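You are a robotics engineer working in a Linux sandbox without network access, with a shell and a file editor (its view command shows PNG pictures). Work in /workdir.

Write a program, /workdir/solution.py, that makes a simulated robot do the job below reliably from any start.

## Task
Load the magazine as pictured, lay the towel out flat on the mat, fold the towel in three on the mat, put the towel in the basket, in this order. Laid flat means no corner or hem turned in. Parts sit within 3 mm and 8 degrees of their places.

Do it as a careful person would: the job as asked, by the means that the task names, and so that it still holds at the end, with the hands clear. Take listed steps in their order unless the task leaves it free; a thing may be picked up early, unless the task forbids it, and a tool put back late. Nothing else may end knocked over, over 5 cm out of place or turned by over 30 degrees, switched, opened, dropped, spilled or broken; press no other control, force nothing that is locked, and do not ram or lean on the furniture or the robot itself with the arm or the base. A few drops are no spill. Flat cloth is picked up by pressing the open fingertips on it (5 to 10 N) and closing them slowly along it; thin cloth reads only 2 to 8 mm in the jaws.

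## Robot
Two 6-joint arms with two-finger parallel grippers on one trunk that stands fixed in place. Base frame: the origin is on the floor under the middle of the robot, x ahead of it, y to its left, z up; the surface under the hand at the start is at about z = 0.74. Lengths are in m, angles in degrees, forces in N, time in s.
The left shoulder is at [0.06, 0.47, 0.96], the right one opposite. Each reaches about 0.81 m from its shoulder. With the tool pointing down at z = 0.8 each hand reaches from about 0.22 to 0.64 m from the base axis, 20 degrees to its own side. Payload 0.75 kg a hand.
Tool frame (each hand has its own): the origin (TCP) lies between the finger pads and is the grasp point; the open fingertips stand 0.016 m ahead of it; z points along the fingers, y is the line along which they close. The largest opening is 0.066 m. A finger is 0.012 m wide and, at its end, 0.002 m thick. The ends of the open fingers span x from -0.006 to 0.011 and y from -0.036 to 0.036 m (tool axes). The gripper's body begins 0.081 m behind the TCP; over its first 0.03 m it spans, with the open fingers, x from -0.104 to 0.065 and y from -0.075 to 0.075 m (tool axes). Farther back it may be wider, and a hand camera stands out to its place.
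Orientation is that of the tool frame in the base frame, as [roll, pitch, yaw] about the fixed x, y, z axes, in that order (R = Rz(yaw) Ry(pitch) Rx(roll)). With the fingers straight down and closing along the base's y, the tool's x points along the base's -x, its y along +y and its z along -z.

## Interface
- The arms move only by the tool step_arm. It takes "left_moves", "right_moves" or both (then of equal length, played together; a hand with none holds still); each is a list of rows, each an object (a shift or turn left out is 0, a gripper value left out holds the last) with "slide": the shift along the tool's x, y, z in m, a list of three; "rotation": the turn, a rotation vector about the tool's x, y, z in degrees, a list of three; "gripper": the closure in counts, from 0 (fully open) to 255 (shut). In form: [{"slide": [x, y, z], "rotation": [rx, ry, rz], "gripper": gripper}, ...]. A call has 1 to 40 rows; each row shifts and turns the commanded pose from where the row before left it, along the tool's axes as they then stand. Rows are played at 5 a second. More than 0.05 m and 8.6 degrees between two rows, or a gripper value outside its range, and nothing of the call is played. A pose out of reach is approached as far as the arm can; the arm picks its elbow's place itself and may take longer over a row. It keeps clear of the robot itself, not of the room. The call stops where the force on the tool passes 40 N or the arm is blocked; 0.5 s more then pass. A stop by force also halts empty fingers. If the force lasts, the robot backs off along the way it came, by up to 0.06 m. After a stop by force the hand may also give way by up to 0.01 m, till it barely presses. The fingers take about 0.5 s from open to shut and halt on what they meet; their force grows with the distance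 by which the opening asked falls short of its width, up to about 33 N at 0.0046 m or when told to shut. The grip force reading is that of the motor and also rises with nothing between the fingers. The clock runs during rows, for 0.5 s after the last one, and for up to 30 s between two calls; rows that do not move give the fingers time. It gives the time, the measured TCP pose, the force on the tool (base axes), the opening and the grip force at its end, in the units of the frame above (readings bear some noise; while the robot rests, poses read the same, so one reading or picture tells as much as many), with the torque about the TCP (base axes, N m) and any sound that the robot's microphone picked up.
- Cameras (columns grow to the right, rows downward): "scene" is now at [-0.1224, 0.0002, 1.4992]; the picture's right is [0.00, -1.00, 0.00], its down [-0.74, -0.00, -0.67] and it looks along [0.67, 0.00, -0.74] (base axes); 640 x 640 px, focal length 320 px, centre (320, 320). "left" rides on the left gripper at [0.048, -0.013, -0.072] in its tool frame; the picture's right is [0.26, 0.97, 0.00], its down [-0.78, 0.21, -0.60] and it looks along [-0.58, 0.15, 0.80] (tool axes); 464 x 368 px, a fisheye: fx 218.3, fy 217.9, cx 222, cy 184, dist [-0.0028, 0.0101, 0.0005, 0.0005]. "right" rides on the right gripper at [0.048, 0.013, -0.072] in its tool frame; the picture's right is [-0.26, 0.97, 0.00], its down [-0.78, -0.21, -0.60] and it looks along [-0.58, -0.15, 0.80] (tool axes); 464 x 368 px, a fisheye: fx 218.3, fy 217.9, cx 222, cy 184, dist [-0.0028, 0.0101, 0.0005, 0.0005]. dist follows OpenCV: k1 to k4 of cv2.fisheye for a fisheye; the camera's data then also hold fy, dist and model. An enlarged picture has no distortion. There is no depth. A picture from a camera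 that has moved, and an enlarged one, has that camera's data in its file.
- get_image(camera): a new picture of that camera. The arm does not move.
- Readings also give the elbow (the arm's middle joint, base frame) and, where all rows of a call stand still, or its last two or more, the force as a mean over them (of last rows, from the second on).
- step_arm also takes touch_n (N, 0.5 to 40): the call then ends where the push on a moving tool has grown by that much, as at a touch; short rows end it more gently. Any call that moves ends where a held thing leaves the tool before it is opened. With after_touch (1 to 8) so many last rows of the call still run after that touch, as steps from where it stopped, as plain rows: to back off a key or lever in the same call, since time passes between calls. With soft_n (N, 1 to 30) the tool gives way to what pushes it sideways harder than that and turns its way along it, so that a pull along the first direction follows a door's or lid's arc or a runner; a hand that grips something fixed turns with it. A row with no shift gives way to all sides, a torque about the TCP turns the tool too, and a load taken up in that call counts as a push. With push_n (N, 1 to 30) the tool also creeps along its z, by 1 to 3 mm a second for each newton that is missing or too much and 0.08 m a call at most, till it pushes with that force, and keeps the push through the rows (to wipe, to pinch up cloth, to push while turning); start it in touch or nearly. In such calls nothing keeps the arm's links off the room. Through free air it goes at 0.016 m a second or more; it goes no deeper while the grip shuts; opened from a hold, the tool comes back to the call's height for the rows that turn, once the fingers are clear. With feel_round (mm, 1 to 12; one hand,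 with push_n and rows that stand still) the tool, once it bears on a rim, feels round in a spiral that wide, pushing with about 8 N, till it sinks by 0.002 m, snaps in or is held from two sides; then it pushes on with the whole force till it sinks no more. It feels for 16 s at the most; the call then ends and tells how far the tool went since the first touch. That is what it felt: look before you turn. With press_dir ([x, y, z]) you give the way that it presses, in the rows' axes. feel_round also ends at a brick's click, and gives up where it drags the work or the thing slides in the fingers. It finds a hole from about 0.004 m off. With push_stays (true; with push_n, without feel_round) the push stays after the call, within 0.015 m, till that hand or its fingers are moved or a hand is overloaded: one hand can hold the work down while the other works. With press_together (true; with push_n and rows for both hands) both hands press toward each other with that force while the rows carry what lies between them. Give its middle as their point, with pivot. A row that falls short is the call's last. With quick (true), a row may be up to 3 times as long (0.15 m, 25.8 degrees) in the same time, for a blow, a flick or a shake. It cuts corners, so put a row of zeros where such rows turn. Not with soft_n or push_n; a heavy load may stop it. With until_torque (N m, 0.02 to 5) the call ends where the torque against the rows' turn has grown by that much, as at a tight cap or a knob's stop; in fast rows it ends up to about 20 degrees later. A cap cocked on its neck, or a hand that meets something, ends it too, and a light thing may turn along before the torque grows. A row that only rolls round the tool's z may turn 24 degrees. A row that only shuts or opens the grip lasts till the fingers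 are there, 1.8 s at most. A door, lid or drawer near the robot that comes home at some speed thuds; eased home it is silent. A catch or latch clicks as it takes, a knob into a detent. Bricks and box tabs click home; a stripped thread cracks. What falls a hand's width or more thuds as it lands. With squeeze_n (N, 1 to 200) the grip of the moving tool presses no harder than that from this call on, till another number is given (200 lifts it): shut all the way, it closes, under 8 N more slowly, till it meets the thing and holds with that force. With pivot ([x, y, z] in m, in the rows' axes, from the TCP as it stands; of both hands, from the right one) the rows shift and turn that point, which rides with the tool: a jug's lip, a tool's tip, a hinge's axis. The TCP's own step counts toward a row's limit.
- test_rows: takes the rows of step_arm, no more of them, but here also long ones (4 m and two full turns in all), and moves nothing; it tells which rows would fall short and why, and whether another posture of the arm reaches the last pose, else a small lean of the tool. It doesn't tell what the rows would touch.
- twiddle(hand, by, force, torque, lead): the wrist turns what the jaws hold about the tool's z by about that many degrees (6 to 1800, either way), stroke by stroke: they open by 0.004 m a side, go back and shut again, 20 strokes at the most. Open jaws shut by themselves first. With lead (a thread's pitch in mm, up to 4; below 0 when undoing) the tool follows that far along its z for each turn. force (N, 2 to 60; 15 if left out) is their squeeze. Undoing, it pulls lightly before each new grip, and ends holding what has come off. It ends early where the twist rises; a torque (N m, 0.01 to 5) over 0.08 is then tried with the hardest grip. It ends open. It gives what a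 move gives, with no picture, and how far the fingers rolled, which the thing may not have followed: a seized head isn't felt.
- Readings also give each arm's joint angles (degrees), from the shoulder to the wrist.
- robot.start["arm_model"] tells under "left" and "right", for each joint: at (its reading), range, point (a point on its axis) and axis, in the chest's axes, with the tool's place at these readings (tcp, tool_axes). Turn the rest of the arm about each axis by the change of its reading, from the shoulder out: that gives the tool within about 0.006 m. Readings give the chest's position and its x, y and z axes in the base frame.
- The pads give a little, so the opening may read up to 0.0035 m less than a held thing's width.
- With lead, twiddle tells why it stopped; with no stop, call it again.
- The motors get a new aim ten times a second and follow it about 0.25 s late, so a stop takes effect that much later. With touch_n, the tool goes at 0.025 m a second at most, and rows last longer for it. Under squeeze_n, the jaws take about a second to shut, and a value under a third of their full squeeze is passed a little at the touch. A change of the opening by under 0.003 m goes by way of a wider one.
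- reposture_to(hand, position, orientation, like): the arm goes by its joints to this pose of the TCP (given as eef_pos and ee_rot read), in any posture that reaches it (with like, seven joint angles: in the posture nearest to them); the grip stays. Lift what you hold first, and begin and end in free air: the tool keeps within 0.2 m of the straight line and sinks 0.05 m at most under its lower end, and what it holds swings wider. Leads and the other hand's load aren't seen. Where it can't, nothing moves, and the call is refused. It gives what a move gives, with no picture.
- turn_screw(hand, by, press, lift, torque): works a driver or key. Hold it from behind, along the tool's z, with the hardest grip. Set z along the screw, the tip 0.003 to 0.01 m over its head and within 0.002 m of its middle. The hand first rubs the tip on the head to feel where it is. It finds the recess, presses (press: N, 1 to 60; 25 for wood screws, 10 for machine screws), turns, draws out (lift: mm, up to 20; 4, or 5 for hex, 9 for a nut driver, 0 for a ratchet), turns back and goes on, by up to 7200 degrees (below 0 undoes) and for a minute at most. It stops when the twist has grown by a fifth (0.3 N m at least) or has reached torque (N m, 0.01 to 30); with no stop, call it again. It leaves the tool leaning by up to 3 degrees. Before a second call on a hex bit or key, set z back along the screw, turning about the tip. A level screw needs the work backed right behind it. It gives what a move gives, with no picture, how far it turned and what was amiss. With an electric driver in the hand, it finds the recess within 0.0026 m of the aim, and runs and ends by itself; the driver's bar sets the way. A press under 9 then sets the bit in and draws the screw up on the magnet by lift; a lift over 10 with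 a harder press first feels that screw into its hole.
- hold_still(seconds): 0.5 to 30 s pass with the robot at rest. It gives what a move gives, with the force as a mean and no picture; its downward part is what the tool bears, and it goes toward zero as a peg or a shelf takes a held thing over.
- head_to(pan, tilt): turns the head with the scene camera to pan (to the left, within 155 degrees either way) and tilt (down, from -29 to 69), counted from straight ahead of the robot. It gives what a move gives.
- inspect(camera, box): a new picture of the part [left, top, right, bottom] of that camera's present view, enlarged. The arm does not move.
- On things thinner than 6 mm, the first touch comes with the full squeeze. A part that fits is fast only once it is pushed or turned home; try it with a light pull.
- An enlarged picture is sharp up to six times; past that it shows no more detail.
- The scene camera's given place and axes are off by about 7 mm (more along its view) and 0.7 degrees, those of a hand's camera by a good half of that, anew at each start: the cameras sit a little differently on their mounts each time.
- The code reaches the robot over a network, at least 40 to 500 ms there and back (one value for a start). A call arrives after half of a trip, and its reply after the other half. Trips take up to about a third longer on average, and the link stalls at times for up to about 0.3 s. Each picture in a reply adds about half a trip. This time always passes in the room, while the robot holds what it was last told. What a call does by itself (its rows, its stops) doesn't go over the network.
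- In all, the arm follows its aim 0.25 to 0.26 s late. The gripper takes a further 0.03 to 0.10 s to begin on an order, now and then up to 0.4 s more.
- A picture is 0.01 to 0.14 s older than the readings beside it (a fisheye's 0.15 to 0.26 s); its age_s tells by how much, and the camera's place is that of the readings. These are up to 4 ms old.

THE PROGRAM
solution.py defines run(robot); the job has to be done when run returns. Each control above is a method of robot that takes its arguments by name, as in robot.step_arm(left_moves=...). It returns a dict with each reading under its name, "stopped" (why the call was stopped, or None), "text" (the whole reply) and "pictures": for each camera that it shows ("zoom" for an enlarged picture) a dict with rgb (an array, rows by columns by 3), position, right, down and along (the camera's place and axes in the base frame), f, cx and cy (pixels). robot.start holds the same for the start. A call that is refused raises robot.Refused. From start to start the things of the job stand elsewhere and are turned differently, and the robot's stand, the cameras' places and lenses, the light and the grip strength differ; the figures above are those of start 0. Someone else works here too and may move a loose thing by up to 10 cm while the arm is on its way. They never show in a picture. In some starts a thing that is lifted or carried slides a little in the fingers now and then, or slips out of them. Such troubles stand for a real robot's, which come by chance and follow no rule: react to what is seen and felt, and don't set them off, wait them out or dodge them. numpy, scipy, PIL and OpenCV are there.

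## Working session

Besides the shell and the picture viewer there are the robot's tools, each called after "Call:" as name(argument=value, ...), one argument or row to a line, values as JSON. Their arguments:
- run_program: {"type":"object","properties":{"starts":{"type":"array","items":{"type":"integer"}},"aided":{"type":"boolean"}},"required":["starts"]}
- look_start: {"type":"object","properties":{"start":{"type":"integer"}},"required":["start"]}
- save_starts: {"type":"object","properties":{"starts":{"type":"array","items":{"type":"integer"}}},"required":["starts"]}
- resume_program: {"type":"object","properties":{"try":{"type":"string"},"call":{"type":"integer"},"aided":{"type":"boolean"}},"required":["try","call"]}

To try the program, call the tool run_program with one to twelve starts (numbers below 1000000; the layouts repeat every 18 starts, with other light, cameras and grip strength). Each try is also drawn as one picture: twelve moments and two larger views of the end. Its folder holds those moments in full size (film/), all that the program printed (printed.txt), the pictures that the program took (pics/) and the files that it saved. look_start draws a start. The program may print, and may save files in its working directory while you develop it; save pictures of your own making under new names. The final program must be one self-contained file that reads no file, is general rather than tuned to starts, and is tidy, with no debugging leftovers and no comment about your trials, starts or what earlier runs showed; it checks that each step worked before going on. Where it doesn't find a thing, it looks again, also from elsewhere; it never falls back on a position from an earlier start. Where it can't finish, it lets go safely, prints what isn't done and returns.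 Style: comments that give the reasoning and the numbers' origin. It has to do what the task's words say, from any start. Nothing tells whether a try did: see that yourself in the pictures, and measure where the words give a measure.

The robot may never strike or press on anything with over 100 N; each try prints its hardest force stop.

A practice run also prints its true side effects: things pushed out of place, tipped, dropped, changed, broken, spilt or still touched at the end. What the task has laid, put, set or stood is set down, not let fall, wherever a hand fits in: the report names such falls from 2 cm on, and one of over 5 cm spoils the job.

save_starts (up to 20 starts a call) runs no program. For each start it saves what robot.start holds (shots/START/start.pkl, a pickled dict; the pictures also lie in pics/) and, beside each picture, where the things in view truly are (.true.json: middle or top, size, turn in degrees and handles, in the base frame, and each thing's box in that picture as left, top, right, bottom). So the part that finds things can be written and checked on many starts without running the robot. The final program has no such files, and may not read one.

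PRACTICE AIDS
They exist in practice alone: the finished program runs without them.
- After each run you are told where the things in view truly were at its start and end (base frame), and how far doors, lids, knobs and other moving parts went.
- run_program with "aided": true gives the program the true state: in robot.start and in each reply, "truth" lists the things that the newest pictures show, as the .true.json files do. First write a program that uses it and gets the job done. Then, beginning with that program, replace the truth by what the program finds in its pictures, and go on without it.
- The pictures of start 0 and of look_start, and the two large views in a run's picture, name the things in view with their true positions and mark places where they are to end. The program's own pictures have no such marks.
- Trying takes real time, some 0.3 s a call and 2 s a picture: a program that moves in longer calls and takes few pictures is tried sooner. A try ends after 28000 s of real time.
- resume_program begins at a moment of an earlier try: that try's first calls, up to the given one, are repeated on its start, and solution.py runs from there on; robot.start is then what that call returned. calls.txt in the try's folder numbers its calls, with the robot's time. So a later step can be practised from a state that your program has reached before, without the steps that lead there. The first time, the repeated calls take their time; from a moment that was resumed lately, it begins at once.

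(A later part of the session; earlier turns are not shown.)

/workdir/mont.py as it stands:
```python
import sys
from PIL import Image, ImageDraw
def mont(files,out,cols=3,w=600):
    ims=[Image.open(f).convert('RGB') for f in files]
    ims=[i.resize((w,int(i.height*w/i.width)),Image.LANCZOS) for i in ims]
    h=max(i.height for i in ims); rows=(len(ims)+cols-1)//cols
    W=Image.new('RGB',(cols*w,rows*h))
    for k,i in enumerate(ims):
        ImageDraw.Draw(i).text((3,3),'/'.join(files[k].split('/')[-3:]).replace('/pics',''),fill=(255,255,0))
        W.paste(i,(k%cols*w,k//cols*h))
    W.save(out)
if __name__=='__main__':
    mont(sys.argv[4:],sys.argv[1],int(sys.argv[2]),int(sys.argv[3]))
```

Call:
run_program(
  starts=[0,4,7,9],
  aided=true,
)

```text
start 0: the program ran to its end; ended at 219 s after 172 calls; force stops 0; side effects: none; picture: runs/006_start0/film.png
truly, at the start (base frame, m): plain weld tip middle [0.448, 0.213, 0.751], turned 18.0 degrees; plain weld tip middle [0.493, 0.367, 0.751], turned -99.0 degrees; plain weld tip middle [0.407, 0.33, 0.751], turned 72.0 degrees; plain weld tip middle [0.455, 0.5, 0.751], turned 86.0 degrees; plain weld tip middle [0.417, 0.292, 0.751], turned 19.0 degrees; coated weld tip middle [0.507, 0.185, 0.751], turned -117.0 degrees; coated weld tip middle [0.344, 0.35, 0.751], turned -109.0 degrees; coated weld tip middle [0.396, 0.485, 0.751], turned -16.0 degrees; coated weld tip middle [0.432, 0.372, 0.751], turned 55.0 degrees; coated weld tip middle [0.478, 0.319, 0.751], turned 169.0 degrees; magazine cover middle [0.62, 0.415, 0.75], turned 9.0 degrees; towel middle [0.464, -0.33, 0.759], its own corners [[0.489, -0.303, 0.741], [0.511, -0.411, 0.741], [0.496, -0.441, 0.748],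 [0.361, -0.245, 0.741]], 35% lying open; mat top [0.52, -0.025, 0.744], turned -90.0 degrees; basket top [0.672, -0.422, 0.744], turned -93.0 degrees
truly, at the end (base frame, m): plain weld tip middle [0.448, 0.213, 0.751], turned 18.0 degrees; plain weld tip middle [0.493, 0.367, 0.751], turned -99.0 degrees; plain weld tip middle [0.407, 0.33, 0.751], turned 72.0 degrees; plain weld tip middle [0.455, 0.5, 0.751], turned 86.0 degrees; plain weld tip middle [0.417, 0.292, 0.751], turned 19.0 degrees; coated weld tip middle [0.507, 0.185, 0.751], turned -117.0 degrees; coated weld tip middle [0.344, 0.35, 0.751], turned -109.0 degrees; coated weld tip middle [0.396, 0.485, 0.751], turned -16.0 degrees; coated weld tip middle [0.432, 0.372, 0.751], turned 55.0 degrees; coated weld tip middle [0.478, 0.319, 0.751], turned 169.0 degrees; magazine cover middle [0.62, 0.415, 0.75], turned 9.0 degrees; towel middle [0.464, -0.33, 0.759], its own corners [[0.489, -0.303, 0.741], [0.511, -0.411, 0.741], [0.496, -0.441, 0.748], [0.361, -0.245, 0.741]], 35% lying open; mat top [0.52, -0.025, 0.744], turned -90.0 degrees; basket top [0.672, -0.422, 0.744], turned -93.0 degrees
1 left hand would fall short: row 3, 4 (row 3: the arm is stretched; short by 0.033 m and 4.0 degrees;
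2 left hand would fall short: row 4 (row 4: the arm is stretched; short by 0.036 m and 7.0 degrees; no
3 left hand would fall short: row 3, 4 (row 3: the arm is stretched; short by 0.009 m and 4.0 degrees;
19 left hand would fall short: row 2, 3, 4 (row 2: the arm is stretched; short by 0.018 m and 5.0 degre
21 left hand would fall short: row 4 (row 4: the arm is stretched; short by 0.042 m and 7.0 degrees; no
25 left hand would fall short: row 3 (row 3: the arm is stretched; short by 0.051 m and 6.0 degrees; no
9 right hand would fall short: row 4 (row 4: the arm is stretched; short by 0.039 m and 10.0 degrees; 
23 right hand would fall short: row 4 (row 4: the arm is stretched; short by 0.019 m and 2.0 degrees; n
wall 241.55889058113098 44

start 4: the program ran to its end; ended at 172 s after 178 calls; force stops 0; side effects: none; picture: runs/006_start4/film.png
truly, at the start (base frame, m): plain weld tip middle [0.481, 0.337, 0.751], turned -141.0 degrees; plain weld tip middle [0.431, 0.247, 0.751], turned 91.0 degrees; plain weld tip middle [0.353, 0.518, 0.751], turned -9.0 degrees; plain weld tip middle [0.606, 0.483, 0.751], turned -155.0 degrees; plain weld tip middle [0.369, 0.361, 0.751], turned 0.0 degrees; coated weld tip middle [0.643, 0.438, 0.751], turned -155.0 degrees; coated weld tip middle [0.434, 0.323, 0.751], turned 5.0 degrees; coated weld tip middle [0.469, 0.423, 0.751], turned -52.0 degrees; coated weld tip middle [0.489, 0.287, 0.751], turned 59.0 degrees; coated weld tip middle [0.368, 0.27, 0.751], turned -109.0 degrees; magazine cover middle [0.56, 0.587, 0.75], turned 166.0 degrees; towel middle [0.432, -0.29, 0.757], its own corners [[0.434, -0.263, 0.741], [0.479, -0.368, 0.741], [0.487, -0.38, 0.785], [0.339, -0.237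, 0.741]], 31% lying open; mat top [0.52, 0.025, 0.744], turned -90.0 degrees; basket top [0.755, -0.368, 0.744], turned -97.0 degrees
truly, at the end (base frame, m): plain weld tip middle [0.481, 0.337, 0.751], turned -141.0 degrees; plain weld tip middle [0.431, 0.247, 0.751], turned 91.0 degrees; plain weld tip middle [0.353, 0.518, 0.751], turned -9.0 degrees; plain weld tip middle [0.606, 0.483, 0.751], turned -155.0 degrees; plain weld tip middle [0.369, 0.361, 0.751], turned 0.0 degrees; coated weld tip middle [0.643, 0.438, 0.751], turned -155.0 degrees; coated weld tip middle [0.434, 0.323, 0.751], turned 5.0 degrees; coated weld tip middle [0.469, 0.423, 0.751], turned -52.0 degrees; coated weld tip middle [0.489, 0.287, 0.751], turned 59.0 degrees; coated weld tip middle [0.368, 0.27, 0.751], turned -109.0 degrees; magazine cover middle [0.56, 0.587, 0.75], turned 166.0 degrees; towel middle [0.432, -0.29, 0.757], its own corners [[0.434, -0.263, 0.741], [0.479, -0.368, 0.741], [0.487, -0.38, 0.785], [0.339, -0.237, 0.741]], 31% lying open; mat top [0.52, 0.025, 0.744], turned -90.0 degrees; basket top [0.755, -0.368, 0.744], turned -97.0 degrees
12 left hand would fall short: row 4 (row 4: joint 5 at its end (1 is at the shoulder); short by 0.028 
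3 right hand would fall short: row 2, 3, 4 (row 2: the arm is stretched; short by 0.023 m and 3.0 degr
8 right hand would fall short: row 2, 3, 4 (row 2: joint 5 at its end (1 is at the shoulder); short by
14 right hand would fall short: row 4 (row 4: the arm is stretched; short by 0.049 m and 7.0 degrees; n
15 right hand would fall short: row 4 (row 4: the arm is stretched; short by 0.037 m and 4.0 degrees; n
wall 211.84850311279297 47

start 7: the program ran to its end; ended at 226 s after 184 calls; force stops 0; side effects: none; picture: runs/006_start7/film.png
truly, at the start (base frame, m): plain weld tip middle [0.338, 0.272, 0.751], turned -152.0 degrees; plain weld tip middle [0.37, 0.498, 0.751], turned 174.0 degrees; plain weld tip middle [0.246, 0.309, 0.751], turned -43.0 degrees; plain weld tip middle [0.24, 0.545, 0.751], turned -50.0 degrees; plain weld tip middle [0.315, 0.197, 0.751], turned -67.0 degrees; coated weld tip middle [0.38, 0.424, 0.751], turned 173.0 degrees; coated weld tip middle [0.248, 0.203, 0.751], turned 169.0 degrees; coated weld tip middle [0.442, 0.51, 0.751], turned 61.0 degrees; coated weld tip middle [0.41, 0.283, 0.751], turned -2.0 degrees; coated weld tip middle [0.272, 0.415, 0.751], turned 107.0 degrees; magazine cover middle [0.555, 0.456, 0.75], turned 59.0 degrees; towel middle [0.359, -0.375, 0.758], its own corners [[0.371, -0.365, 0.742], [0.358, -0.475, 0.741], [0.317, -0.5, 0.751], [0.304, -0.279, 0.741]], 37% lying open; mat top [0.42, -0.025, 0.744], turned -90.0 degrees; basket top [0.681, -0.318, 0.744], turned -97.0 degrees
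truly, at the end (base frame, m): plain weld tip middle [0.338, 0.272, 0.751], turned -152.0 degrees; plain weld tip middle [0.37, 0.498, 0.751], turned 174.0 degrees; plain weld tip middle [0.246, 0.309, 0.751], turned -43.0 degrees; plain weld tip middle [0.24, 0.545, 0.751], turned -50.0 degrees; plain weld tip middle [0.315, 0.197, 0.751], turned -67.0 degrees; coated weld tip middle [0.38, 0.424, 0.751], turned 173.0 degrees; coated weld tip middle [0.248, 0.203, 0.751], turned 169.0 degrees; coated weld tip middle [0.442, 0.51, 0.751], turned 61.0 degrees; coated weld tip middle [0.41, 0.283, 0.751], turned -2.0 degrees; coated weld tip middle [0.272, 0.415, 0.751], turned 107.0 degrees; magazine cover middle [0.555, 0.456, 0.75], turned 59.0 degrees; towel middle [0.359, -0.375, 0.758], its own corners [[0.371, -0.365, 0.742], [0.358, -0.475, 0.741], [0.317, -0.5, 0.751], [0.304, -0.279, 0.741]], 37% lying open; mat top [0.42, -0.025, 0.744], turned -90.0 degrees; basket top [0.681, -0.318, 0.744], turned -97.0 degrees
6 left hand would fall short: row 3, 4 (row 3: the arm is stretched; short by 0.027 m and 5.0 degrees;
10 left hand would fall short: row 2, 3, 4 (row 2: the arm is stretched; short by 0.006 m and 2.0 degre
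wall 247.88698625564575 50

start 9: the program ran to its end; ended at 143 s after 180 calls; force stops 0; side effects: none; picture: runs/006_start9/film.png
truly, at the start (base frame, m): plain weld tip middle [0.314, 0.238, 0.751], turned 111.0 degrees; plain weld tip middle [0.317, 0.282, 0.751], turned -37.0 degrees; plain weld tip middle [0.281, 0.539, 0.751], turned -37.0 degrees; plain weld tip middle [0.491, 0.401, 0.751], turned 167.0 degrees; plain weld tip middle [0.395, 0.302, 0.751], turned -171.0 degrees; coated weld tip middle [0.389, 0.246, 0.751], turned -81.0 degrees; coated weld tip middle [0.532, 0.379, 0.751], turned 155.0 degrees; coated weld tip middle [0.416, 0.404, 0.751], turned -46.0 degrees; coated weld tip middle [0.337, 0.358, 0.751], turned -165.0 degrees; coated weld tip middle [0.29, 0.338, 0.751], turned -124.0 degrees; magazine cover middle [0.654, 0.415, 0.75], turned -61.0 degrees; towel middle [0.388, -0.425, 0.758], its own corners [[0.4, -0.396, 0.745], [0.428, -0.503, 0.741], [0.435, -0.525, 0.743], [0.286, -0.363, 0.743]], 31% lying open; mat top [0.47, -0.025, 0.744], turned -90.0 degrees; basket top [0.738, -0.393, 0.744], turned -103.0 degrees
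truly, at the end (base frame, m): plain weld tip middle [0.314, 0.238, 0.751], turned 111.0 degrees; plain weld tip middle [0.317, 0.282, 0.751], turned -37.0 degrees; plain weld tip middle [0.281, 0.539, 0.751], turned -37.0 degrees; plain weld tip middle [0.491, 0.401, 0.751], turned 167.0 degrees; plain weld tip middle [0.395, 0.302, 0.751], turned -171.0 degrees; coated weld tip middle [0.389, 0.246, 0.751], turned -81.0 degrees; coated weld tip middle [0.532, 0.379, 0.751], turned 155.0 degrees; coated weld tip middle [0.416, 0.404, 0.751], turned -46.0 degrees; coated weld tip middle [0.337, 0.358, 0.751], turned -165.0 degrees; coated weld tip middle [0.29, 0.338, 0.751], turned -124.0 degrees; magazine cover middle [0.654, 0.415, 0.75], turned -61.0 degrees; towel middle [0.388, -0.425, 0.758], its own corners [[0.4, -0.396, 0.745], [0.428, -0.503, 0.741], [0.435, -0.525, 0.743], [0.286, -0.363, 0.743]], 31% lying open; mat top [0.47, -0.025, 0.744], turned -90.0 degrees; basket top [0.738, -0.393, 0.744], turned -103.0 degrees
2 left hand would fall short: row 4 (row 4: the arm is stretched; short by 0.035 m and 5.0 degrees; no
7 left hand would fall short: row 4 (row 4: the arm is stretched; short by 0.07 m and 16.0 degrees; no
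12 left hand would fall short: row 1, 2, 3, 4 (row 1: the arm is stretched; short by 0.03 m and 16.0 de
23 left hand would fall short: row 3, 4 (row 3: joint 5 at its end (1 is at the shoulder); short by 0.0
wall 190.738121509552 48
```

```bash
cd /workdir; ls runs/006_start0;  python3 mont.py m.png 5 360 $(ls runs/006_start0/pics/*.png | head -26 | tail -20)
```

```text
cal.pkl
calls.txt
film
film.png
pics
printed.txt
solution.py
```

View /workdir/m.png

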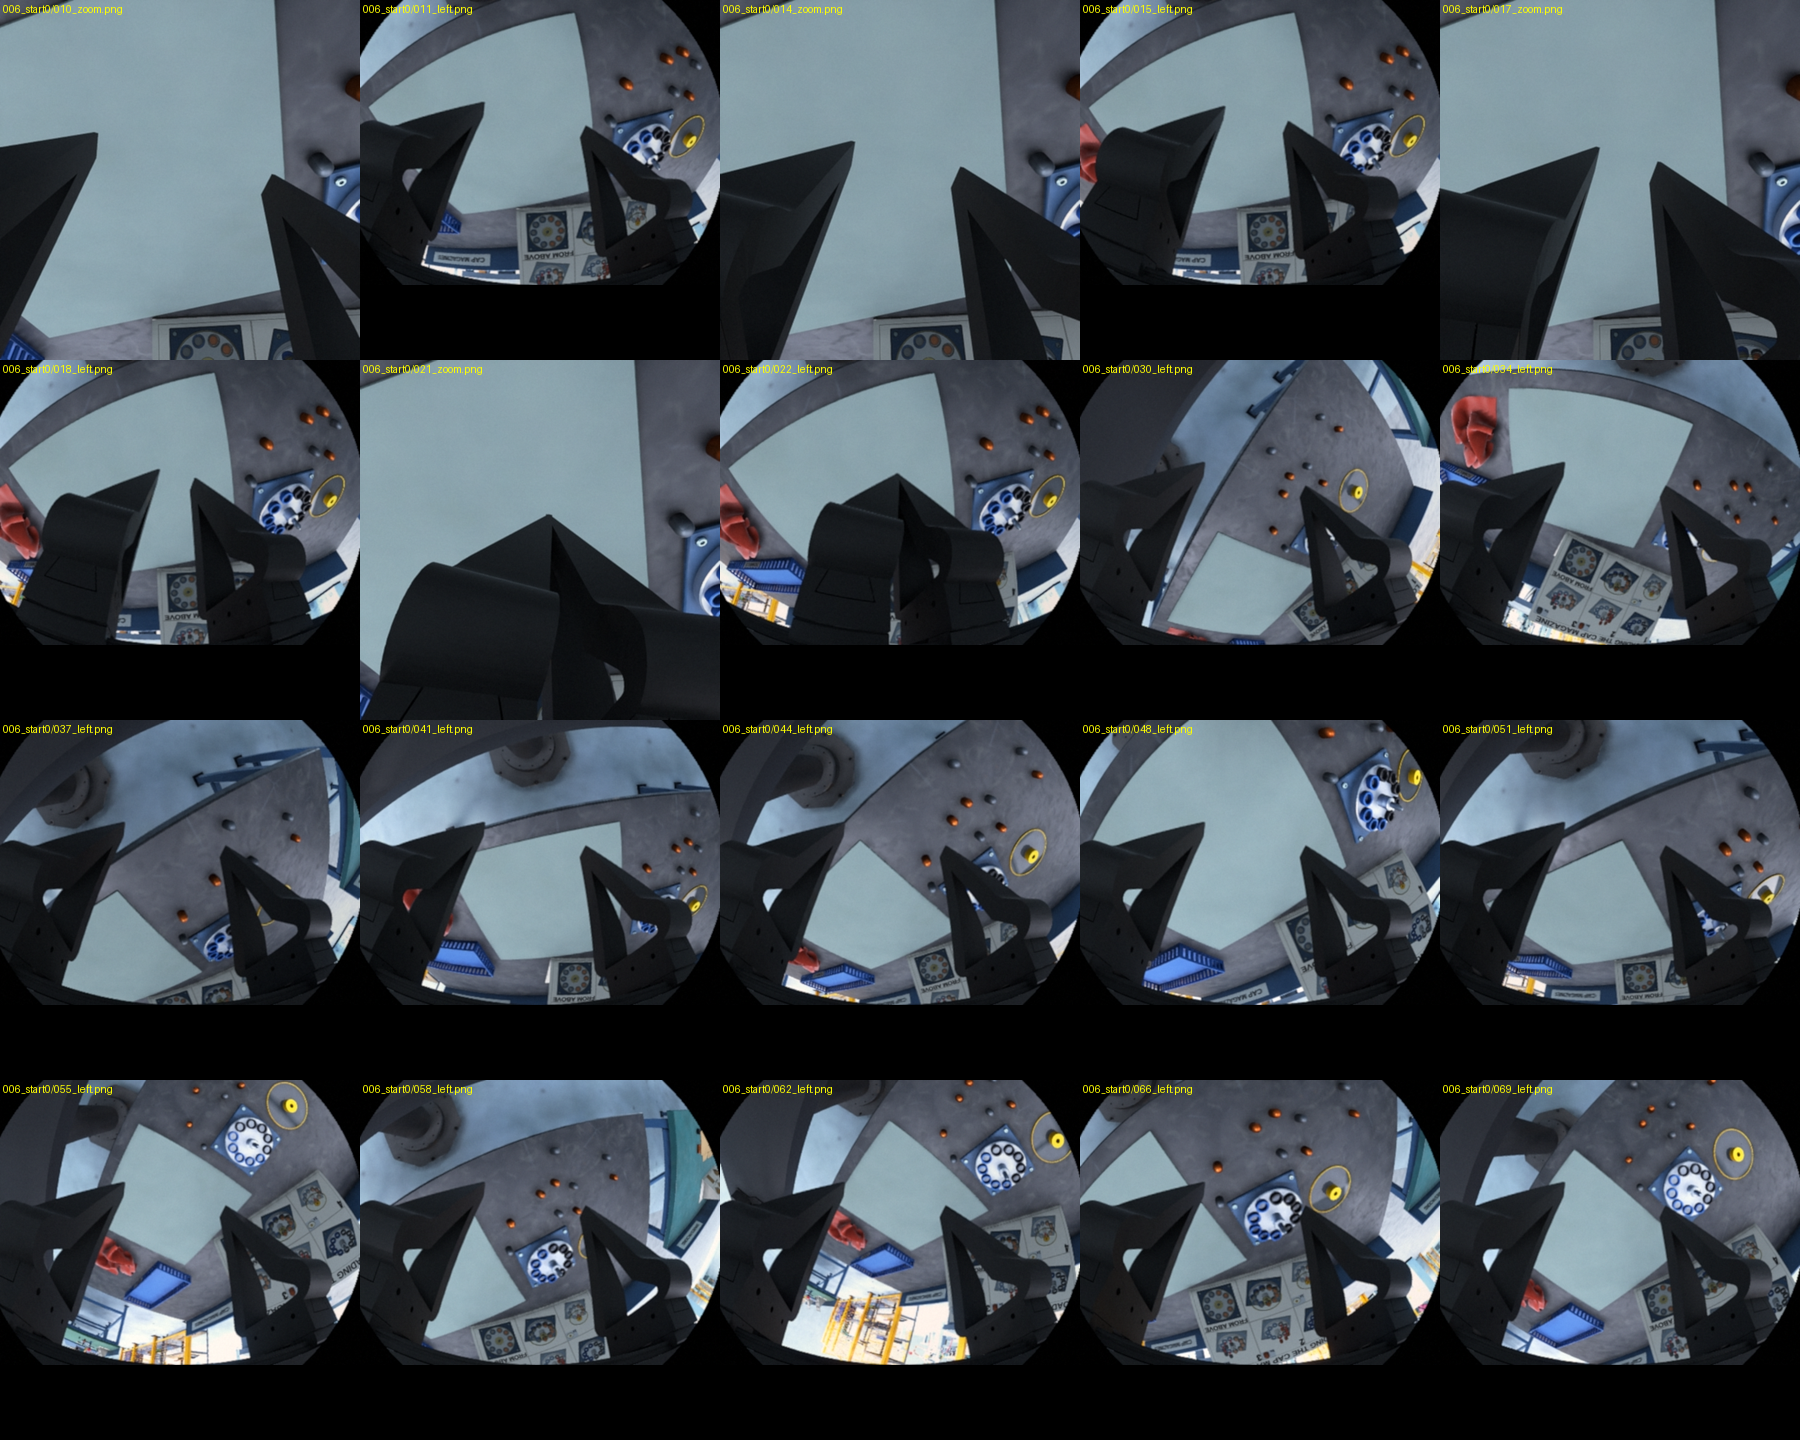

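```bash
cd /workdir; cat > dev/vis0.py <<'E'
import numpy as np, cv2, pickle
from scipy.spatial.transform import Rotation as Rot
from scipy.optimize import least_squares
from scipy import ndimage as ndi
np.set_printoptions(precision=4,suppress=True,linewidth=170)
def rotv(w): return cv2.Rodrigues(np.asarray(w,float))[0]
def rvec(R): return cv2.Rodrigues(R)[0].ravel()
def ortho(M):
    U,_,V=np.linalg.svd(M); return U@V
class View:
    def __init__(s,pic):
        s.rgb=np.asarray(pic['rgb']); s.p=np.array(pic['position'],float)
        s.R=ortho(np.array([pic['right'],pic['down'],pic['along']],float).T)
        s.f=np.array([pic['f'],pic.get('fy',pic['f'])]); s.c=np.array([pic['cx'],pic['cy']])-0.5
        s.k=pic.get('dist') if pic.get('model')=='fisheye' else None
    def pix(s,Q):
        if s.k is None: return s.c+s.f*Q[...,:2]/np.maximum(Q[...,2:],1e-4)
        r=np.maximum(np.hypot(Q[...,0],Q[...,1]),1e-9); t=np.arctan2(r,Q[...,2]); t2=t*t; k=s.k
        return s.c+s.f*Q[...,:2]*(t*(1+t2*(k[0]+t2*(k[1]+t2*(k[2]+t2*k[3]))))/r)[...,None]
    def project(s,P): return s.pix((np.asarray(P,float)-s.p)@s.R)
    def bearing(s,u):
        m=(np.asarray(u,float)-s.c)/s.f
        if s.k is None: d=np.concatenate([m,np.ones_like(m[...,:1])],-1); return d/np.linalg.norm(d,axis=-1,keepdims=True)
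        r=np.maximum(np.linalg.norm(m,axis=-1),1e-9); t=r.copy(); k=s.k
        for _ in range(8):
            t2=t*t; t=r/(1+t2*(k[0]+t2*(k[1]+t2*(k[2]+t2*k[3]))))
        return np.concatenate([m*(np.sin(t)/r)[...,None],np.cos(t)[...,None]],-1)
    def on_plane(s,u,z):
        d=s.bearing(u)@s.R.T; return s.p+d*((z-s.p[2])/d[...,2])[...,None]
def sample(img,u):
    sh=u.shape[:-1]; u=u.reshape(-1,2).astype(np.float32); n=len(u); w=1024; pad=(-n)%w
    u=np.concatenate([u,np.zeros((pad,2),np.float32)]).reshape(-1,w,2)
    o=cv2.remap(img,u[...,0].copy(),u[...,1].copy(),cv2.INTER_LINEAR,borderMode=cv2.BORDER_CONSTANT)
    return o.reshape(-1,*img.shape[2:])[:n].reshape(*sh,*img.shape[2:])
def mat_edges(v,seed_pts):
    img=cv2.GaussianBlur(v.rgb.astype(np.float32),(0,0),0.8)
    u=v.project(seed_pts); H,W=img.shape[:2]
    ok=(u[:,0]>2)&(u[:,0]<W-3)&(u[:,1]>2)&(u[:,1]<H-3)
    col=sample(img,u[ok]); g=(col[:,1]>col[:,0]*1.03)&(col[:,1]>70)&(col[:,1]>col[:,2]*0.88)
    if g.sum()<5: return None
    ref=np.median(col[g],0)
    L=np.log(img+4)-np.log(ref+4); lum=L.mean(2); chroma=np.linalg.norm(L-lum[...,None],axis=2)
    m=((np.abs(lum)<0.25)&(chroma<0.06)).astype(np.uint8)
    m=cv2.morphologyEx(m,cv2.MORPH_OPEN,np.ones((3,3),np.uint8))
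    n,lab=cv2.connectedComponents(m); ui=np.round(u[ok]).astype(int); hits=np.bincount(lab[ui[:,1],ui[:,0]],minlength=n); hits[0]=0
    m=np.isin(lab,np.where(hits>=max(3,0.1*hits.max()))[0]).astype(np.uint8)
    pts=[c[:,0] for c in cv2.findContours(m,cv2.RETR_EXTERNAL,cv2.CHAIN_APPROX_NONE)[0]]
    if not pts: return None
    pts=np.concatenate(pts).astype(float)
    sm=cv2.GaussianBlur(m.astype(np.float32),(0,0),2); gr=np.dstack([cv2.Sobel(sm,-1,1,0),cv2.Sobel(sm,-1,0,1)])
    nrm=-sample(gr,pts); nrm/=np.linalg.norm(nrm,axis=1,keepdims=True)+1e-9
    t=np.arange(-4,6.01,0.25); prof=sample(img,pts[:,None]+t[None,:,None]*nrm[:,None])
    out=prof[:,-5:].mean(1); inn=prof[:,:5].mean(1)
    good=(out[:,1]>0.3*inn[:,1])&(out[:,1]<0.85*inn[:,1])&(out[:,0]<1.25*out[:,1])
    G=prof[...,1]; d=-(G[:,2:]-G[:,:-2]); d=np.maximum(d-0.5*d.max(1,keepdims=True),0)**2
    off=(d*t[1:-1]).sum(1)/(d.sum(1)+1e-9)
    return (pts+off[:,None]*nrm)[good],m
def fit_mat(v,pts,mat,half=0.18):
    b=v.bearing(pts); p0,R0=v.p.copy(),v.R.copy()
    C=mat+half*np.array([[1,1,0],[1,-1,0],[-1,-1,0],[-1,1,0]])
    def dist(x):
        p=p0+x[:3]; R=rotv(x[3:])@R0; N=np.cross(C-p,np.roll(C,-1,0)-p); N/=np.linalg.norm(N,axis=1,keepdims=True)
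        return (b@R.T)@N.T*v.f[0]
    x=np.zeros(6)
    for sc in (20,10,5,2,1,0.5,0.3):
        side=np.abs(dist(x)).argmin(1); i=np.arange(len(b))
        def res(x):
            r=dist(x)[i,side]/sc
            return np.r_[np.sign(r)*np.sqrt(np.log1p(r*r))*0.3,x[:3]/0.02,x[3:]/0.07]
        o=least_squares(res,x,method='lm'); x=o.x
    r=dist(x)[i,side]; inl=np.abs(r)<0.8
    cov=np.linalg.inv(o.jac.T@o.jac)
    return p0+x[:3],rotv(x[3:])@R0,r[inl].std(),np.bincount(side[inl],minlength=4),np.sqrt(np.diag(cov)),pts[inl],side[inl]
E
cat > t1.py <<'E'
import sys; sys.path.insert(0,'dev')
from vis0 import *
import glob
out={}
for f in sorted(glob.glob('runs/006_*/cal.pkl')):
    D=pickle.load(open(f,'rb')); mat=D['mat']; print(f); out[f]=[]
    g=np.linspace(-0.13,0.13,9); seeds=mat+np.array([[a,b,0] for a in g for b in g])
    v=View(D['matzoom']); pts,m=mat_edges(v,seeds); p,R,sd,cnt,sg,_,_=fit_mat(v,pts,mat)
    print('scene',((p-v.p)*1e3).round(1),np.degrees(rvec(R@v.R.T)).round(2),round(sd,2),cnt,(sg*1e3).round(1))
    for w in D['views']:
        v=View(w['pic']); e=mat_edges(v,seeds)
        if e is None or len(e[0])<50: continue
        p,R,sd,cnt,sg,pts,side=fit_mat(v,e[0],mat)
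        out[f].append(dict(h=w['h'],r=w['r'],p=p,R=R,p0=v.p,R0=v.R,sg=sg,cnt=cnt,b=v.bearing(pts),side=side,mat=mat,model=D['start']['arm_model'],cmd=w['cmd']))
        if 'start0' in f: print(w['h'][0],((p-v.p)*1e3).round(1),np.degrees(rvec(R@v.R.T)).round(2),round(sd,2),cnt,(sg*1e3).round(1).max(),w['r'][w['h']+'_joint angles'])
pickle.dump(out,open('fits.pkl','wb'))
E
python3 t1.py
```

```text
runs/006_start0/cal.pkl
scene [-8.5 -1.   5.7] [ 0.03 -0.21 -0.22] 0.23 [359 320 428 322] [0.2 0.8 0.4 0.7 0.4 0.4]
l [-7.4 -1.9  2.9] [ 2.98 -2.59 -1.15] 0.1 [155  30 264 145] 2.0 [48.9, 37.0, 0.0, 68.6, 0.2, 74.1, 19.1]
l [-3.4  1.1  8.1] [ 2.71 -3.14 -1.54] 0.16 [ 68 114 113 115] 3.2 [52.0, -0.1, 0.0, 110.7, -12.2, 87.1, -13.3]
l [-7.4 -3.2  1.6] [ 2.98 -2.41 -0.84] 0.14 [109 108 235 136] 3.8 [50.6, 24.9, 0.0, 73.9, 6.5, 70.6, 47.9]
l [-2.8  1.1  3.7] [ 2.51 -2.56 -2.46] 0.13 [ 75   0  24 111] 26.9 [49.5, 12.0, 0.0, 112.8, -4.7, 72.7, 11.2]
l [-7.1 -1.2  1.5] [ 2.85 -2.95 -0.7 ] 0.13 [115  83 179  56] 4.3 [56.8, 35.5, 0.0, 59.6, 15.0, 89.7, 26.9]
l [-4.4  1.9  4.9] [ 3.1  -2.34 -1.75] 0.17 [100  81  37 111] 3.5 [42.2, 7.7, 0.0, 107.4, 1.0, 70.0, -13.6]
l [-10.2  -1.8   4.7] [ 2.95 -2.82  0.56] 0.13 [109  66 157 194] 3.6 [49.8, 64.5, 0.0, 18.9, -8.4, 102.0, -3.5]
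l [-4.9  2.   1.1] [ 2.51 -2.35 -2.45] 0.13 [126  45  93 108] 3.3 [50.5, 13.7, 0.0, 111.7, 5.6, 53.9, 7.4]
l [-7.2 -0.6  6.8] [ 3.33 -1.76  1.56] 0.11 [ 70  95  74 143] 5.3 [33.8, 38.1, 0.0, 26.3, 8.0, 118.1, -38.8]
l [ 1.6 -2.4  8.4] [ 3.16 -2.15 -1.13] 0.11 [121   5   0 106] 33.0 [47.4, 18.7, 0.0, 83.8, -7.3, 98.3, 16.1]
l [-6.4  4.3  2.9] [ 3.83 -1.27 -0.39] 0.15 [ 57  90  80 131] 4.0 [24.7, 6.6, 0.0, 85.2, 23.1, 84.1, -44.5]
l [-6.2 -1.7  4.9] [ 3.16 -2.49 -1.31] 0.11 [104   0  91 140] 10.9 [40.2, 18.1, 0.0, 91.1, -13.2, 73.7, 7.5]
l [-5.7 -3.6  8.5] [ 3.69 -1.86  0.98] 0.1 [ 84  82  42 108] 5.8 [34.6, 44.4, 0.0, 28.3, 4.3, 122.0, -29.7]
l [-7.7  2.6  1.7] [ 3.16 -1.85 -1.71] 0.14 [ 81  69 120 168] 4.6 [35.3, 11.4, 0.0, 102.3, 12.3, 49.6, -30.3]
l [-7.1 -2.9  2.6] [ 2.74 -2.89 -0.15] 0.19 [ 98  76 188 130] 5.6 [57.3, 13.7, 0.0, 74.1, -0.6, 83.6, 50.3]
l [-4.6 -8.3  3.6] [ 3.32 -2.23  0.56] 0.15 [ 61 139 188 136] 5.5 [50.2, 30.7, 0.0, 47.6, 3.4, 99.0, 58.3]
l [-5.7 -0.7  7.4] [ 3.84 -1.73  0.55] 0.11 [ 75  77  58 106] 6.0 [31.3, 28.4, 0.0, 51.0, 9.1, 107.0, -31.8]
l [3.4 2.5 3. ] [ 3.53 -1.65 -0.57] 0.14 [45  0  0 67] 25.0 [34.4, -14.6, 0.0, 103.5, 5.5, 104.7, 18.9]
l [-6.2  0.4  3.8] [ 3.7  -1.63 -1.03] 0.18 [ 77  55 147 151] 4.7 [34.1, -2.5, 0.0, 102.7, 11.8, 73.5, 17.1]
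l [-7.7 -2.8  0.6] [ 2.58 -3.05 -0.24] 0.12 [151  59 138  17] 4.2 [62.5, 53.7, 0.0, 33.1, 17.9, 99.3, 55.6]
r [-11.1  -3.7   4.4] [ 2.96 -0.17  0.32] 0.15 [138 157 252  60] 2.4 [45.4, 30.2, 0.0, 80.4, 0.3, 69.1, 15.5]
r [-10.4  -4.5   2.9] [ 2.97 -1.02 -0.09] 0.12 [ 99  72 102  65] 3.9 [36.3, -2.2, 0.0, 113.1, 11.3, 75.2, -10.0]
r [-12.9  -1.6   5.1] [ 2.71 -0.44  1.34] 0.13 [ 86 187 118 111] 4.0 [37.7, 16.5, 0.0, 76.6, -5.4, 81.5, 23.8]
r [-10.8  -3.    3.6] [ 3.21 -0.88 -0.13] 0.15 [155 203  38   2] 30.8 [34.2, 24.2, 0.0, 92.4, 5.8, 81.4, 8.1]
r [-8.7 -6.9  1.3] [ 2.57 -1.35 -0.38] 0.13 [ 44 131 131  86] 2.7 [39.7, -12.1, 0.0, 121.3, 20.0, 56.8, -27.3]
r [-9.9 -4.9  2.8] [ 3.31 -1.26  0.26] 0.11 [118 154  42  40] 7.4 [25.7, 11.6, 0.0, 87.3, 8.8, 102.0, -9.1]
r [-11.3  -2.3   5.4] [ 3.4  -0.17  0.22] 0.13 [156 190 225  13] 2.5 [43.2, 25.8, 0.0, 82.6, 4.5, 84.7, 22.9]
r [-13.1  -1.1  -0.5] [ 2.74 -1.18  0.14] 0.14 [ 63 108 128   6] 3.3 [31.9, 2.2, 0.0, 127.6, -8.6, 46.8, 18.9]
r [-13.2  -4.2   2.2] [ 2.88 -0.98  1.11] 0.15 [103 129 119  24] 5.1 [33.8, -4.1, 0.0, 95.4, -1.4, 85.8, -3.4]
r [-15.9   1.5   4.6] [2.74 0.43 1.17] 0.15 [ 84 147 237 130] 4.0 [53.5, 13.8, 0.0, 90.2, -12.9, 68.5, 58.0]
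r [-10.5  -4.3   4.5] [ 3.36 -0.52  0.31] 0.1 [115  59  99  67] 5.0 [39.7, 11.5, 0.0, 87.6, 9.6, 92.7, 3.1]
r [-13.   -2.   -1.7] [ 2.78 -1.14  0.24] 0.12 [102 111  40  29] 5.0 [37.1, -16.0, 0.0, 130.1, 2.4, 63.8, 1.1]
r [-7.3 -8.3  1.7] [ 2.58 -1.76  0.11] 0.14 [ 77 170 114  74] 4.6 [26.6, 15.6, 0.0, 87.4, 12.0, 73.7, -40.3]
r [-9.7 -7.3  2.2] [ 2.63 -0.73  0.47] 0.12 [152 150  73 120] 2.2 [45.3, 16.7, 0.0, 89.9, 0.8, 49.2, 0.4]
r [-17.1  -3.8   1.1] [2.31 1.48 1.61] 0.15 [118 136 248  71] 3.4 [68.0, 20.5, 0.0, 84.3, -27.5, 70.4, 54.0]
r [-11.5  -6.6   4.5] [ 3.06 -0.01  2.09] 0.12 [153 158  93  98] 3.1 [49.6, 49.4, 0.0, 22.3, -11.2, 105.2, 14.3]
r [-11.1  -4.    0.3] [ 2.46 -2.12 -0.54] 0.15 [116 169  31  20] 6.9 [22.3, 8.1, 0.0, 112.1, 13.8, 68.0, -17.6]
r [-7.4 -9.7  0.5] [ 1.87 -2.6  -0.53] 0.14 [ 75 155 108  49] 4.2 [12.3, 11.8, 0.0, 96.0, 22.6, 69.5, -56.9]
r [-10.9   2.3   9. ] [ 3.45 -0.12  0.04] 0.12 [110  82 247 108] 3.7 [50.6, 39.8, 0.0, 63.0, 11.7, 79.0, 63.4]
r [-12.    1.    1.1] [ 3.41 -0.55 -0.31] 0.15 [ 91 142  30   0] 30.4 [45.2, 11.0, 0.0, 111.6, 4.6, 76.3, 37.1]
r [-11.9  -6.3   0.8] [ 2.03 -2.06 -0.02] 0.15 [ 94 122  86   0] 4.1 [17.4, 7.1, 0.0, 113.1, 0.1, 49.2, -24.7]
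r [-17.5  -0.6   1.5] [ 2.46 -0.96  1.53] 0.15 [ 55 111 128  81] 3.8 [39.0, -36.6, 0.0, 120.8, -5.4, 72.2, 26.6]
r [-14.5  -4.2  -0.1] [ 2.97 -1.22  0.78] 0.13 [132 182 149  12] 11.2 [34.8, 18.8, 0.0, 85.0, -4.6, 80.7, -1.2]
r [-14.4  -1.4   3.5] [3.03 1.11 0.68] 0.15 [137 107 120  24] 4.3 [61.9, 23.4, 0.0, 88.4, -9.4, 78.7, 43.1]
runs/006_start4/cal.pkl
scene [-4.7  1.3  2.4] [-0.38 -0.28  0.16] 0.27 [380 324 458 322] [0.2 0.8 0.4 0.8 0.4 0.4]
runs/006_start7/cal.pkl
scene [-5.2  4.2 -0.1] [-0.03  0.34 -0.39] 0.26 [328 343 467 345] [0.3 0.9 0.4 1.  0.5 0.4]
runs/006_start9/cal.pkl
scene [-8.2 -6.7  9.1] [ 1.01  0.02 -0.22] 0.21 [376 333 469 331] [0.3 0.8 0.4 0.8 0.4 0.4]
```

```bash
cd /workdir; cat > dev/kin0.py <<'E'
from vis0 import *
J=[0,1,3,4,5,6]
def fk(model,q):
    R=np.eye(3); t=np.zeros(3); ax=[];pt=[]
    for j in J:
        a=np.array(model['axis'][j]); a/=np.linalg.norm(a); p=np.array(model['point'][j])+[0,0,0.96]
        ax.append(R@a); pt.append(R@p+t)
        Rj=rotv(a*np.radians(q[j]-model['at'][j])); t=t+R@(p-Rj@p); R=R@Rj
    return R@(np.array(model['tcp'])+[0,0,0.96])+t, R@ortho(np.array(model['tool_axes']).T), np.array(ax), np.array(pt)
E
cat > t2.py <<'E'
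import sys; sys.path.insert(0,'dev')
from kin0 import *
F=pickle.load(open('fits.pkl','rb'))
def feats(w):
    h=w['h']; p,R,ax,pt=fk(w['model'][h],w['r'][h+'_joint angles'])
    w['ax'],w['pt'],w['tcp'],w['Rt']=ax,pt,p,R
    # gravity torques from lumped masses
    ms=[(1,0.8,(pt[1]+pt[2])/2),(2,0.7,(pt[2]+pt[4])/2),(4,0.9,p-R[:,2]*0.13)]
    ms=[(1,0.8,(pt[1]+pt[2])/2),(2,0.7,(pt[2]+pt[4])/2),(5,0.9,p-R[:,2]*0.13-R[:,0]*0.015)]
    w['tau']=np.array([sum(ax[j]@np.cross(c-pt[j],[0,0,-9.81*m]) for k,m,c in ms if k>=j) for j in range(6)])
    F_=np.array(w['r'][h+'_contact_force']);T_=np.array(w['r'][h+'_ft_torque'])
    w['fric']=np.array([ax[j]@(np.cross(p-pt[j],F_)+T_) for j in range(6)])
    return np.linalg.norm(p-w['r'][h+'_eef_pos'])
def campose(w,dq,mount):
    p,R=w['p0']+w['R0']@mount[:3],w['R0']@rotv(mount[3:])
    for j in range(5,-1,-1):
        Rj=rotv(w['ax'][j]*dq[j]); p=w['pt'][j]+Rj@(p-w['pt'][j]); R=Rj@R
    return p,R
def eres(w,p,R):
    C=w['mat']+0.18*np.array([[1,1,0],[1,-1,0],[-1,-1,0],[-1,1,0]])
    N=np.cross(C-p,np.roll(C,-1,0)-p); N/=np.linalg.norm(N,axis=1,keepdims=True)
    return ((w['b'][::6]@R.T)*N[w['side'][::6]]).sum(1)*218
if __name__=='__main__':
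  for f,W in F.items():
    for h in('left','right'):
        V=[w for w in W if w['h']==h and w['sg'].max()<0.012]
        e=max(feats(w) for w in V)
        for name,use in(('off',0),('grav',1),('grav+fric',2)):
            def res(x):
                return np.concatenate([eres(w,*campose(w,x[:6]+(use>0)*x[12:18]*w['tau']+(use>1)*x[18:24]*w['fric'],x[6:12])) for w in V]+[x[:6]/0.05,x[6:9]/0.004,x[9:12]/0.007,x[12:]/0.05])
            o=least_squares(res,np.zeros(24),method='lm'); x=o.x
            E=[]
            for w in V:
                p,R=campose(w,x[:6]+(use>0)*x[12:18]*w['tau']+(use>1)*x[18:24]*w['fric'],x[6:12]); E.append(np.r_[(p-w['p'])*1e3,np.degrees(rvec(R@w['R'].T))])
            print(f[5:15],h,name,'fk',round(e*1e3,1),'rms px',o.fun[:-24].std().round(2),'err',np.std(E,0).round(2),'\n     off',np.degrees(x[:6]).round(2),'mount',(x[6:9]*1e3).round(1),np.degrees(x[9:12]).round(2),'c',np.degrees(x[12:18]).round(2),np.degrees(x[18:]).round(2))
  print(np.array([w['tau'] for w in V]).round(2)[:6])
E
python3 t2.py
```

```text
006_start0 left off fk 0.6 rms px 0.32 err [0.74 1.04 1.1  0.1  0.11 0.13] 
     off [ 1.08  0.22 -0.33 -3.62  0.6   0.9 ] mount [-2.7 -1.3 -7.2] [-0.05  0.31  0.23] c [0. 0. 0. 0. 0. 0.] [0. 0. 0. 0. 0. 0.]
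006_start0 left grav fk 0.6 rms px 0.31 err [0.78 1.1  1.12 0.12 0.12 0.13] 
     off [ 1.1   0.6  -0.38 -3.65  0.6   0.92] mount [-2.6 -0.9 -8.4] [-0.06  0.32  0.22] c [ 0.   -0.02 -0.03 -0.39 -0.19 -0.03] [0. 0. 0. 0. 0. 0.]
006_start0 left grav+fric fk 0.6 rms px 0.27 err [0.78 1.03 1.03 0.13 0.13 0.11] 
     off [ 1.13  0.38 -0.88 -3.62  0.68  0.9 ] mount [-2.4 -1.1 -8. ] [-0.07  0.35  0.23] c [ 0.    0.    0.11 -0.37 -0.35  1.4 ] [ 0.01 -0.01 -0.02  0.11  0.    0.77]
006_start0 right off fk 0.8 rms px 0.55 err [1.39 1.23 2.14 0.15 0.2  0.07] 
     off [-0.24 -0.65  0.84  2.16 -2.43 -1.53] mount [ -3.7  -7.1 -11. ] [-0.01  0.07  0.05] c [0. 0. 0. 0. 0. 0.] [0. 0. 0. 0. 0. 0.]
006_start0 right grav fk 0.8 rms px 0.46 err [1.12 1.29 1.85 0.16 0.17 0.1 ] 
     off [-0.23 -1.69  1.63  2.13 -2.49 -1.49] mount [-2.4 -6.8 -8.5] [ 0.12 -0.05 -0.06] c [ 0.    0.07 -0.09  0.81  0.1   0.33] [0. 0. 0. 0. 0. 0.]
006_start0 right grav+fric fk 0.8 rms px 0.41 err [1.06 1.19 1.84 0.15 0.16 0.07] 
     off [-0.22 -1.66  1.86  2.11 -2.43 -1.38] mount [-2.8 -6.5 -9. ] [ 0.11  0.03 -0.09] c [ 0.    0.07 -0.18  0.55  0.26  0.87] [-0.05  0.04  0.02 -0.02 -0.04  0.69]
006_start4 left off fk 0.7 rms px 0.41 err [4.26 1.55 1.88 0.17 0.45 0.2 ] 
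     off [ 1.15  0.25 -0.31 -3.96  1.23 -0.86] mount [-2.1  9.1  7.4] [ 0.03 -0.16 -0.1 ] c [0. 0. 0. 0. 0. 0.] [0. 0. 0. 0. 0. 0.]
006_start4 left grav fk 0.7 rms px 0.35 err [4.31 1.5  1.72 0.17 0.46 0.2 ] 
     off [ 1.17  0.85 -0.34 -3.97  1.37 -0.86] mount [-1.7  8.   6.9] [-0.08 -0.17 -0.09] c [ 0.   -0.05 -0.1  -0.21  0.27 -0.66] [0. 0. 0. 0. 0. 0.]
006_start4 left grav+fric fk 0.7 rms px 0.28 err [4.3  1.45 1.6  0.18 0.44 0.21] 
     off [ 1.14  0.86 -0.34 -3.99  1.35 -0.92] mount [-1.6  7.9  6.2] [-0.05 -0.17 -0.07] c [ 0.   -0.04 -0.12 -0.36  0.28  0.08] [ 0.    0.03  0.01  0.08 -0.06 -1.54]
006_start4 right off fk 0.7 rms px 0.37 err [0.94 1.   1.33 0.12 0.16 0.1 ] 
     off [-1.54 -0.28  0.27  4.91 -0.31 -1.24] mount [ 0.6 -2.  -1.1] [-0.55  0.48  0.29] c [0. 0. 0. 0. 0. 0.] [0. 0. 0. 0. 0. 0.]
006_start4 right grav fk 0.7 rms px 0.23 err [0.72 0.92 1.33 0.1  0.12 0.07] 
     off [-1.54 -0.81  1.    4.88 -0.53 -1.25] mount [ 1.1 -0.9 -1.1] [-0.34  0.43  0.29] c [ 0.    0.04 -0.1  -0.34 -0.37 -0.88] [0. 0. 0. 0. 0. 0.]
006_start4 right grav+fric fk 0.7 rms px 0.23 err [0.73 1.   1.36 0.1  0.12 0.07] 
     off [-1.54 -0.75  1.05  4.89 -0.44 -1.26] mount [ 1.  -1.  -1.3] [-0.36  0.43  0.3 ] c [ 0.    0.04 -0.14 -0.31 -0.37 -0.63] [ 0.02  0.02 -0.   -0.02 -0.01 -1.  ]
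006_start7 left off fk 0.7 rms px 0.23 err [1.73 0.53 0.94 0.09 0.25 0.07] 
     off [ 0.79 -0.08 -0.05 -2.12  0.25 -1.01] mount [1.1 3.2 0. ] [0.19 0.01 0.04] c [0. 0. 0. 0. 0. 0.] [0. 0. 0. 0. 0. 0.]
006_start7 left grav fk 0.7 rms px 0.2 err [1.7  0.55 0.89 0.1  0.25 0.06] 
     off [ 0.76  0.04  0.08 -2.11  0.35 -1.04] mount [ 1.   3.  -0.1] [0.2  0.01 0.04] c [ 0.   -0.   -0.09 -0.06  0.23 -0.28] [0. 0. 0. 0. 0. 0.]
006_start7 left grav+fric fk 0.7 rms px 0.19 err [1.68 0.55 0.87 0.1  0.25 0.05] 
     off [ 0.76  0.15  0.08 -2.11  0.38 -1.04] mount [ 1.1  3.1 -0.5] [0.18 0.01 0.04] c [ 0.   -0.01 -0.11 -0.04  0.18 -0.57] [ 0.02  0.    0.01 -0.01 -0.01 -0.13]
006_start7 right off fk 0.8 rms px 0.23 err [0.97 1.17 1.24 0.11 0.18 0.05] 
     off [-0.16 -0.18  0.2   0.38 -0.06 -2.42] mount [-4.5 -1.4  0.2] [0.22 0.18 0.14] c [0. 0. 0. 0. 0. 0.] [0. 0. 0. 0. 0. 0.]
006_start7 right grav fk 0.8 rms px 0.22 err [1.02 1.21 1.32 0.11 0.19 0.05] 
     off [-0.15 -0.06  0.24  0.37 -0.09 -2.41] mount [-4.6 -1.  -0.4] [0.27 0.18 0.13] c [ 0.   -0.   -0.03 -0.28 -0.09  1.19] [0. 0. 0. 0. 0. 0.]
006_start7 right grav+fric fk 0.8 rms px 0.22 err [1.03 1.21 1.36 0.1  0.19 0.05] 
     off [-0.14 -0.05  0.2   0.36 -0.09 -2.41] mount [-4.6 -0.9 -0.6] [0.29 0.18 0.14] c [ 0.    0.   -0.02 -0.36 -0.07  1.53] [ 0.01 -0.02  0.    0.03 -0.01  0.39]
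006_start9 left off fk 0.7 rms px 1.89 err [2.41 2.67 2.87 0.52 0.58 0.33] 
     off [-0.01  0.94 -2.21 -0.96  3.03  1.37] mount [ 2.8 -2.9  1.2] [ 0.59 -0.62 -0.42] c [0. 0. 0. 0. 0. 0.] [0. 0. 0. 0. 0. 0.]
006_start9 left grav fk 0.7 rms px 1.71 err [3.37 2.76 3.2  0.49 0.59 0.35] 
     off [ 0.25  0.78  1.04 -1.06  3.23  1.37] mount [ 4.7 -6.   5.6] [ 0.29 -0.71 -0.58] c [ 0.   -0.   -1.03  0.74  3.33  5.74] [0. 0. 0. 0. 0. 0.]
006_start9 left grav+fric fk 0.7 rms px 1.61 err [3.75 3.07 3.58 0.55 0.65 0.37] 
     off [ 0.21  1.05  1.35 -1.    3.7   1.14] mount [ 4.8 -8.8  5.9] [ 0.28 -0.6  -0.54] c [ 0.   -0.02 -1.33  1.28  3.91 16.25] [ 0.39  0.01  0.04  0.5  -0.09  0.04]
006_start9 right off fk 0.7 rms px 0.22 err [0.88 0.82 0.89 0.11 0.14 0.07] 
     off [-0.69 -0.13 -0.03  2.26  0.32  1.83] mount [ 0.3 -3.9 -6.3] [ 0.5  -0.09  0.  ] c [0. 0. 0. 0. 0. 0.] [0. 0. 0. 0. 0. 0.]
006_start9 right grav fk 0.7 rms px 0.2 err [0.78 0.87 0.85 0.1  0.12 0.07] 
     off [-0.72 -0.17  0.49  2.29  0.42  1.83] mount [ 0.5 -4.  -5.9] [ 0.49 -0.12 -0.02] c [ 0.    0.   -0.16  0.24  0.18 -0.17] [0. 0. 0. 0. 0. 0.]
006_start9 right grav+fric fk 0.7 rms px 0.18 err [0.76 0.92 0.8  0.1  0.12 0.07] 
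     off [-0.72 -0.19  0.62  2.29  0.35  1.83] mount [ 0.5 -3.9 -6.1] [ 0.51 -0.13 -0.04] c [ 0.    0.01 -0.19  0.11  0.23 -0.4 ] [-0.03  0.02 -0.01  0.    0.02  0.22]
[[ 0.    6.94  3.46  0.04  0.13  0.  ]
 [ 0.    7.61  3.73  0.09  0.06 -0.01]
 [ 0.    3.99  3.32 -0.37 -0.12  0.03]
 [ 0.    7.35  3.83  0.27  0.17 -0.02]
 [ 0.    6.6   3.66 -0.06  0.07  0.01]
 [ 0.    6.5   3.47 -0.06 -0.15  0.03]]
```

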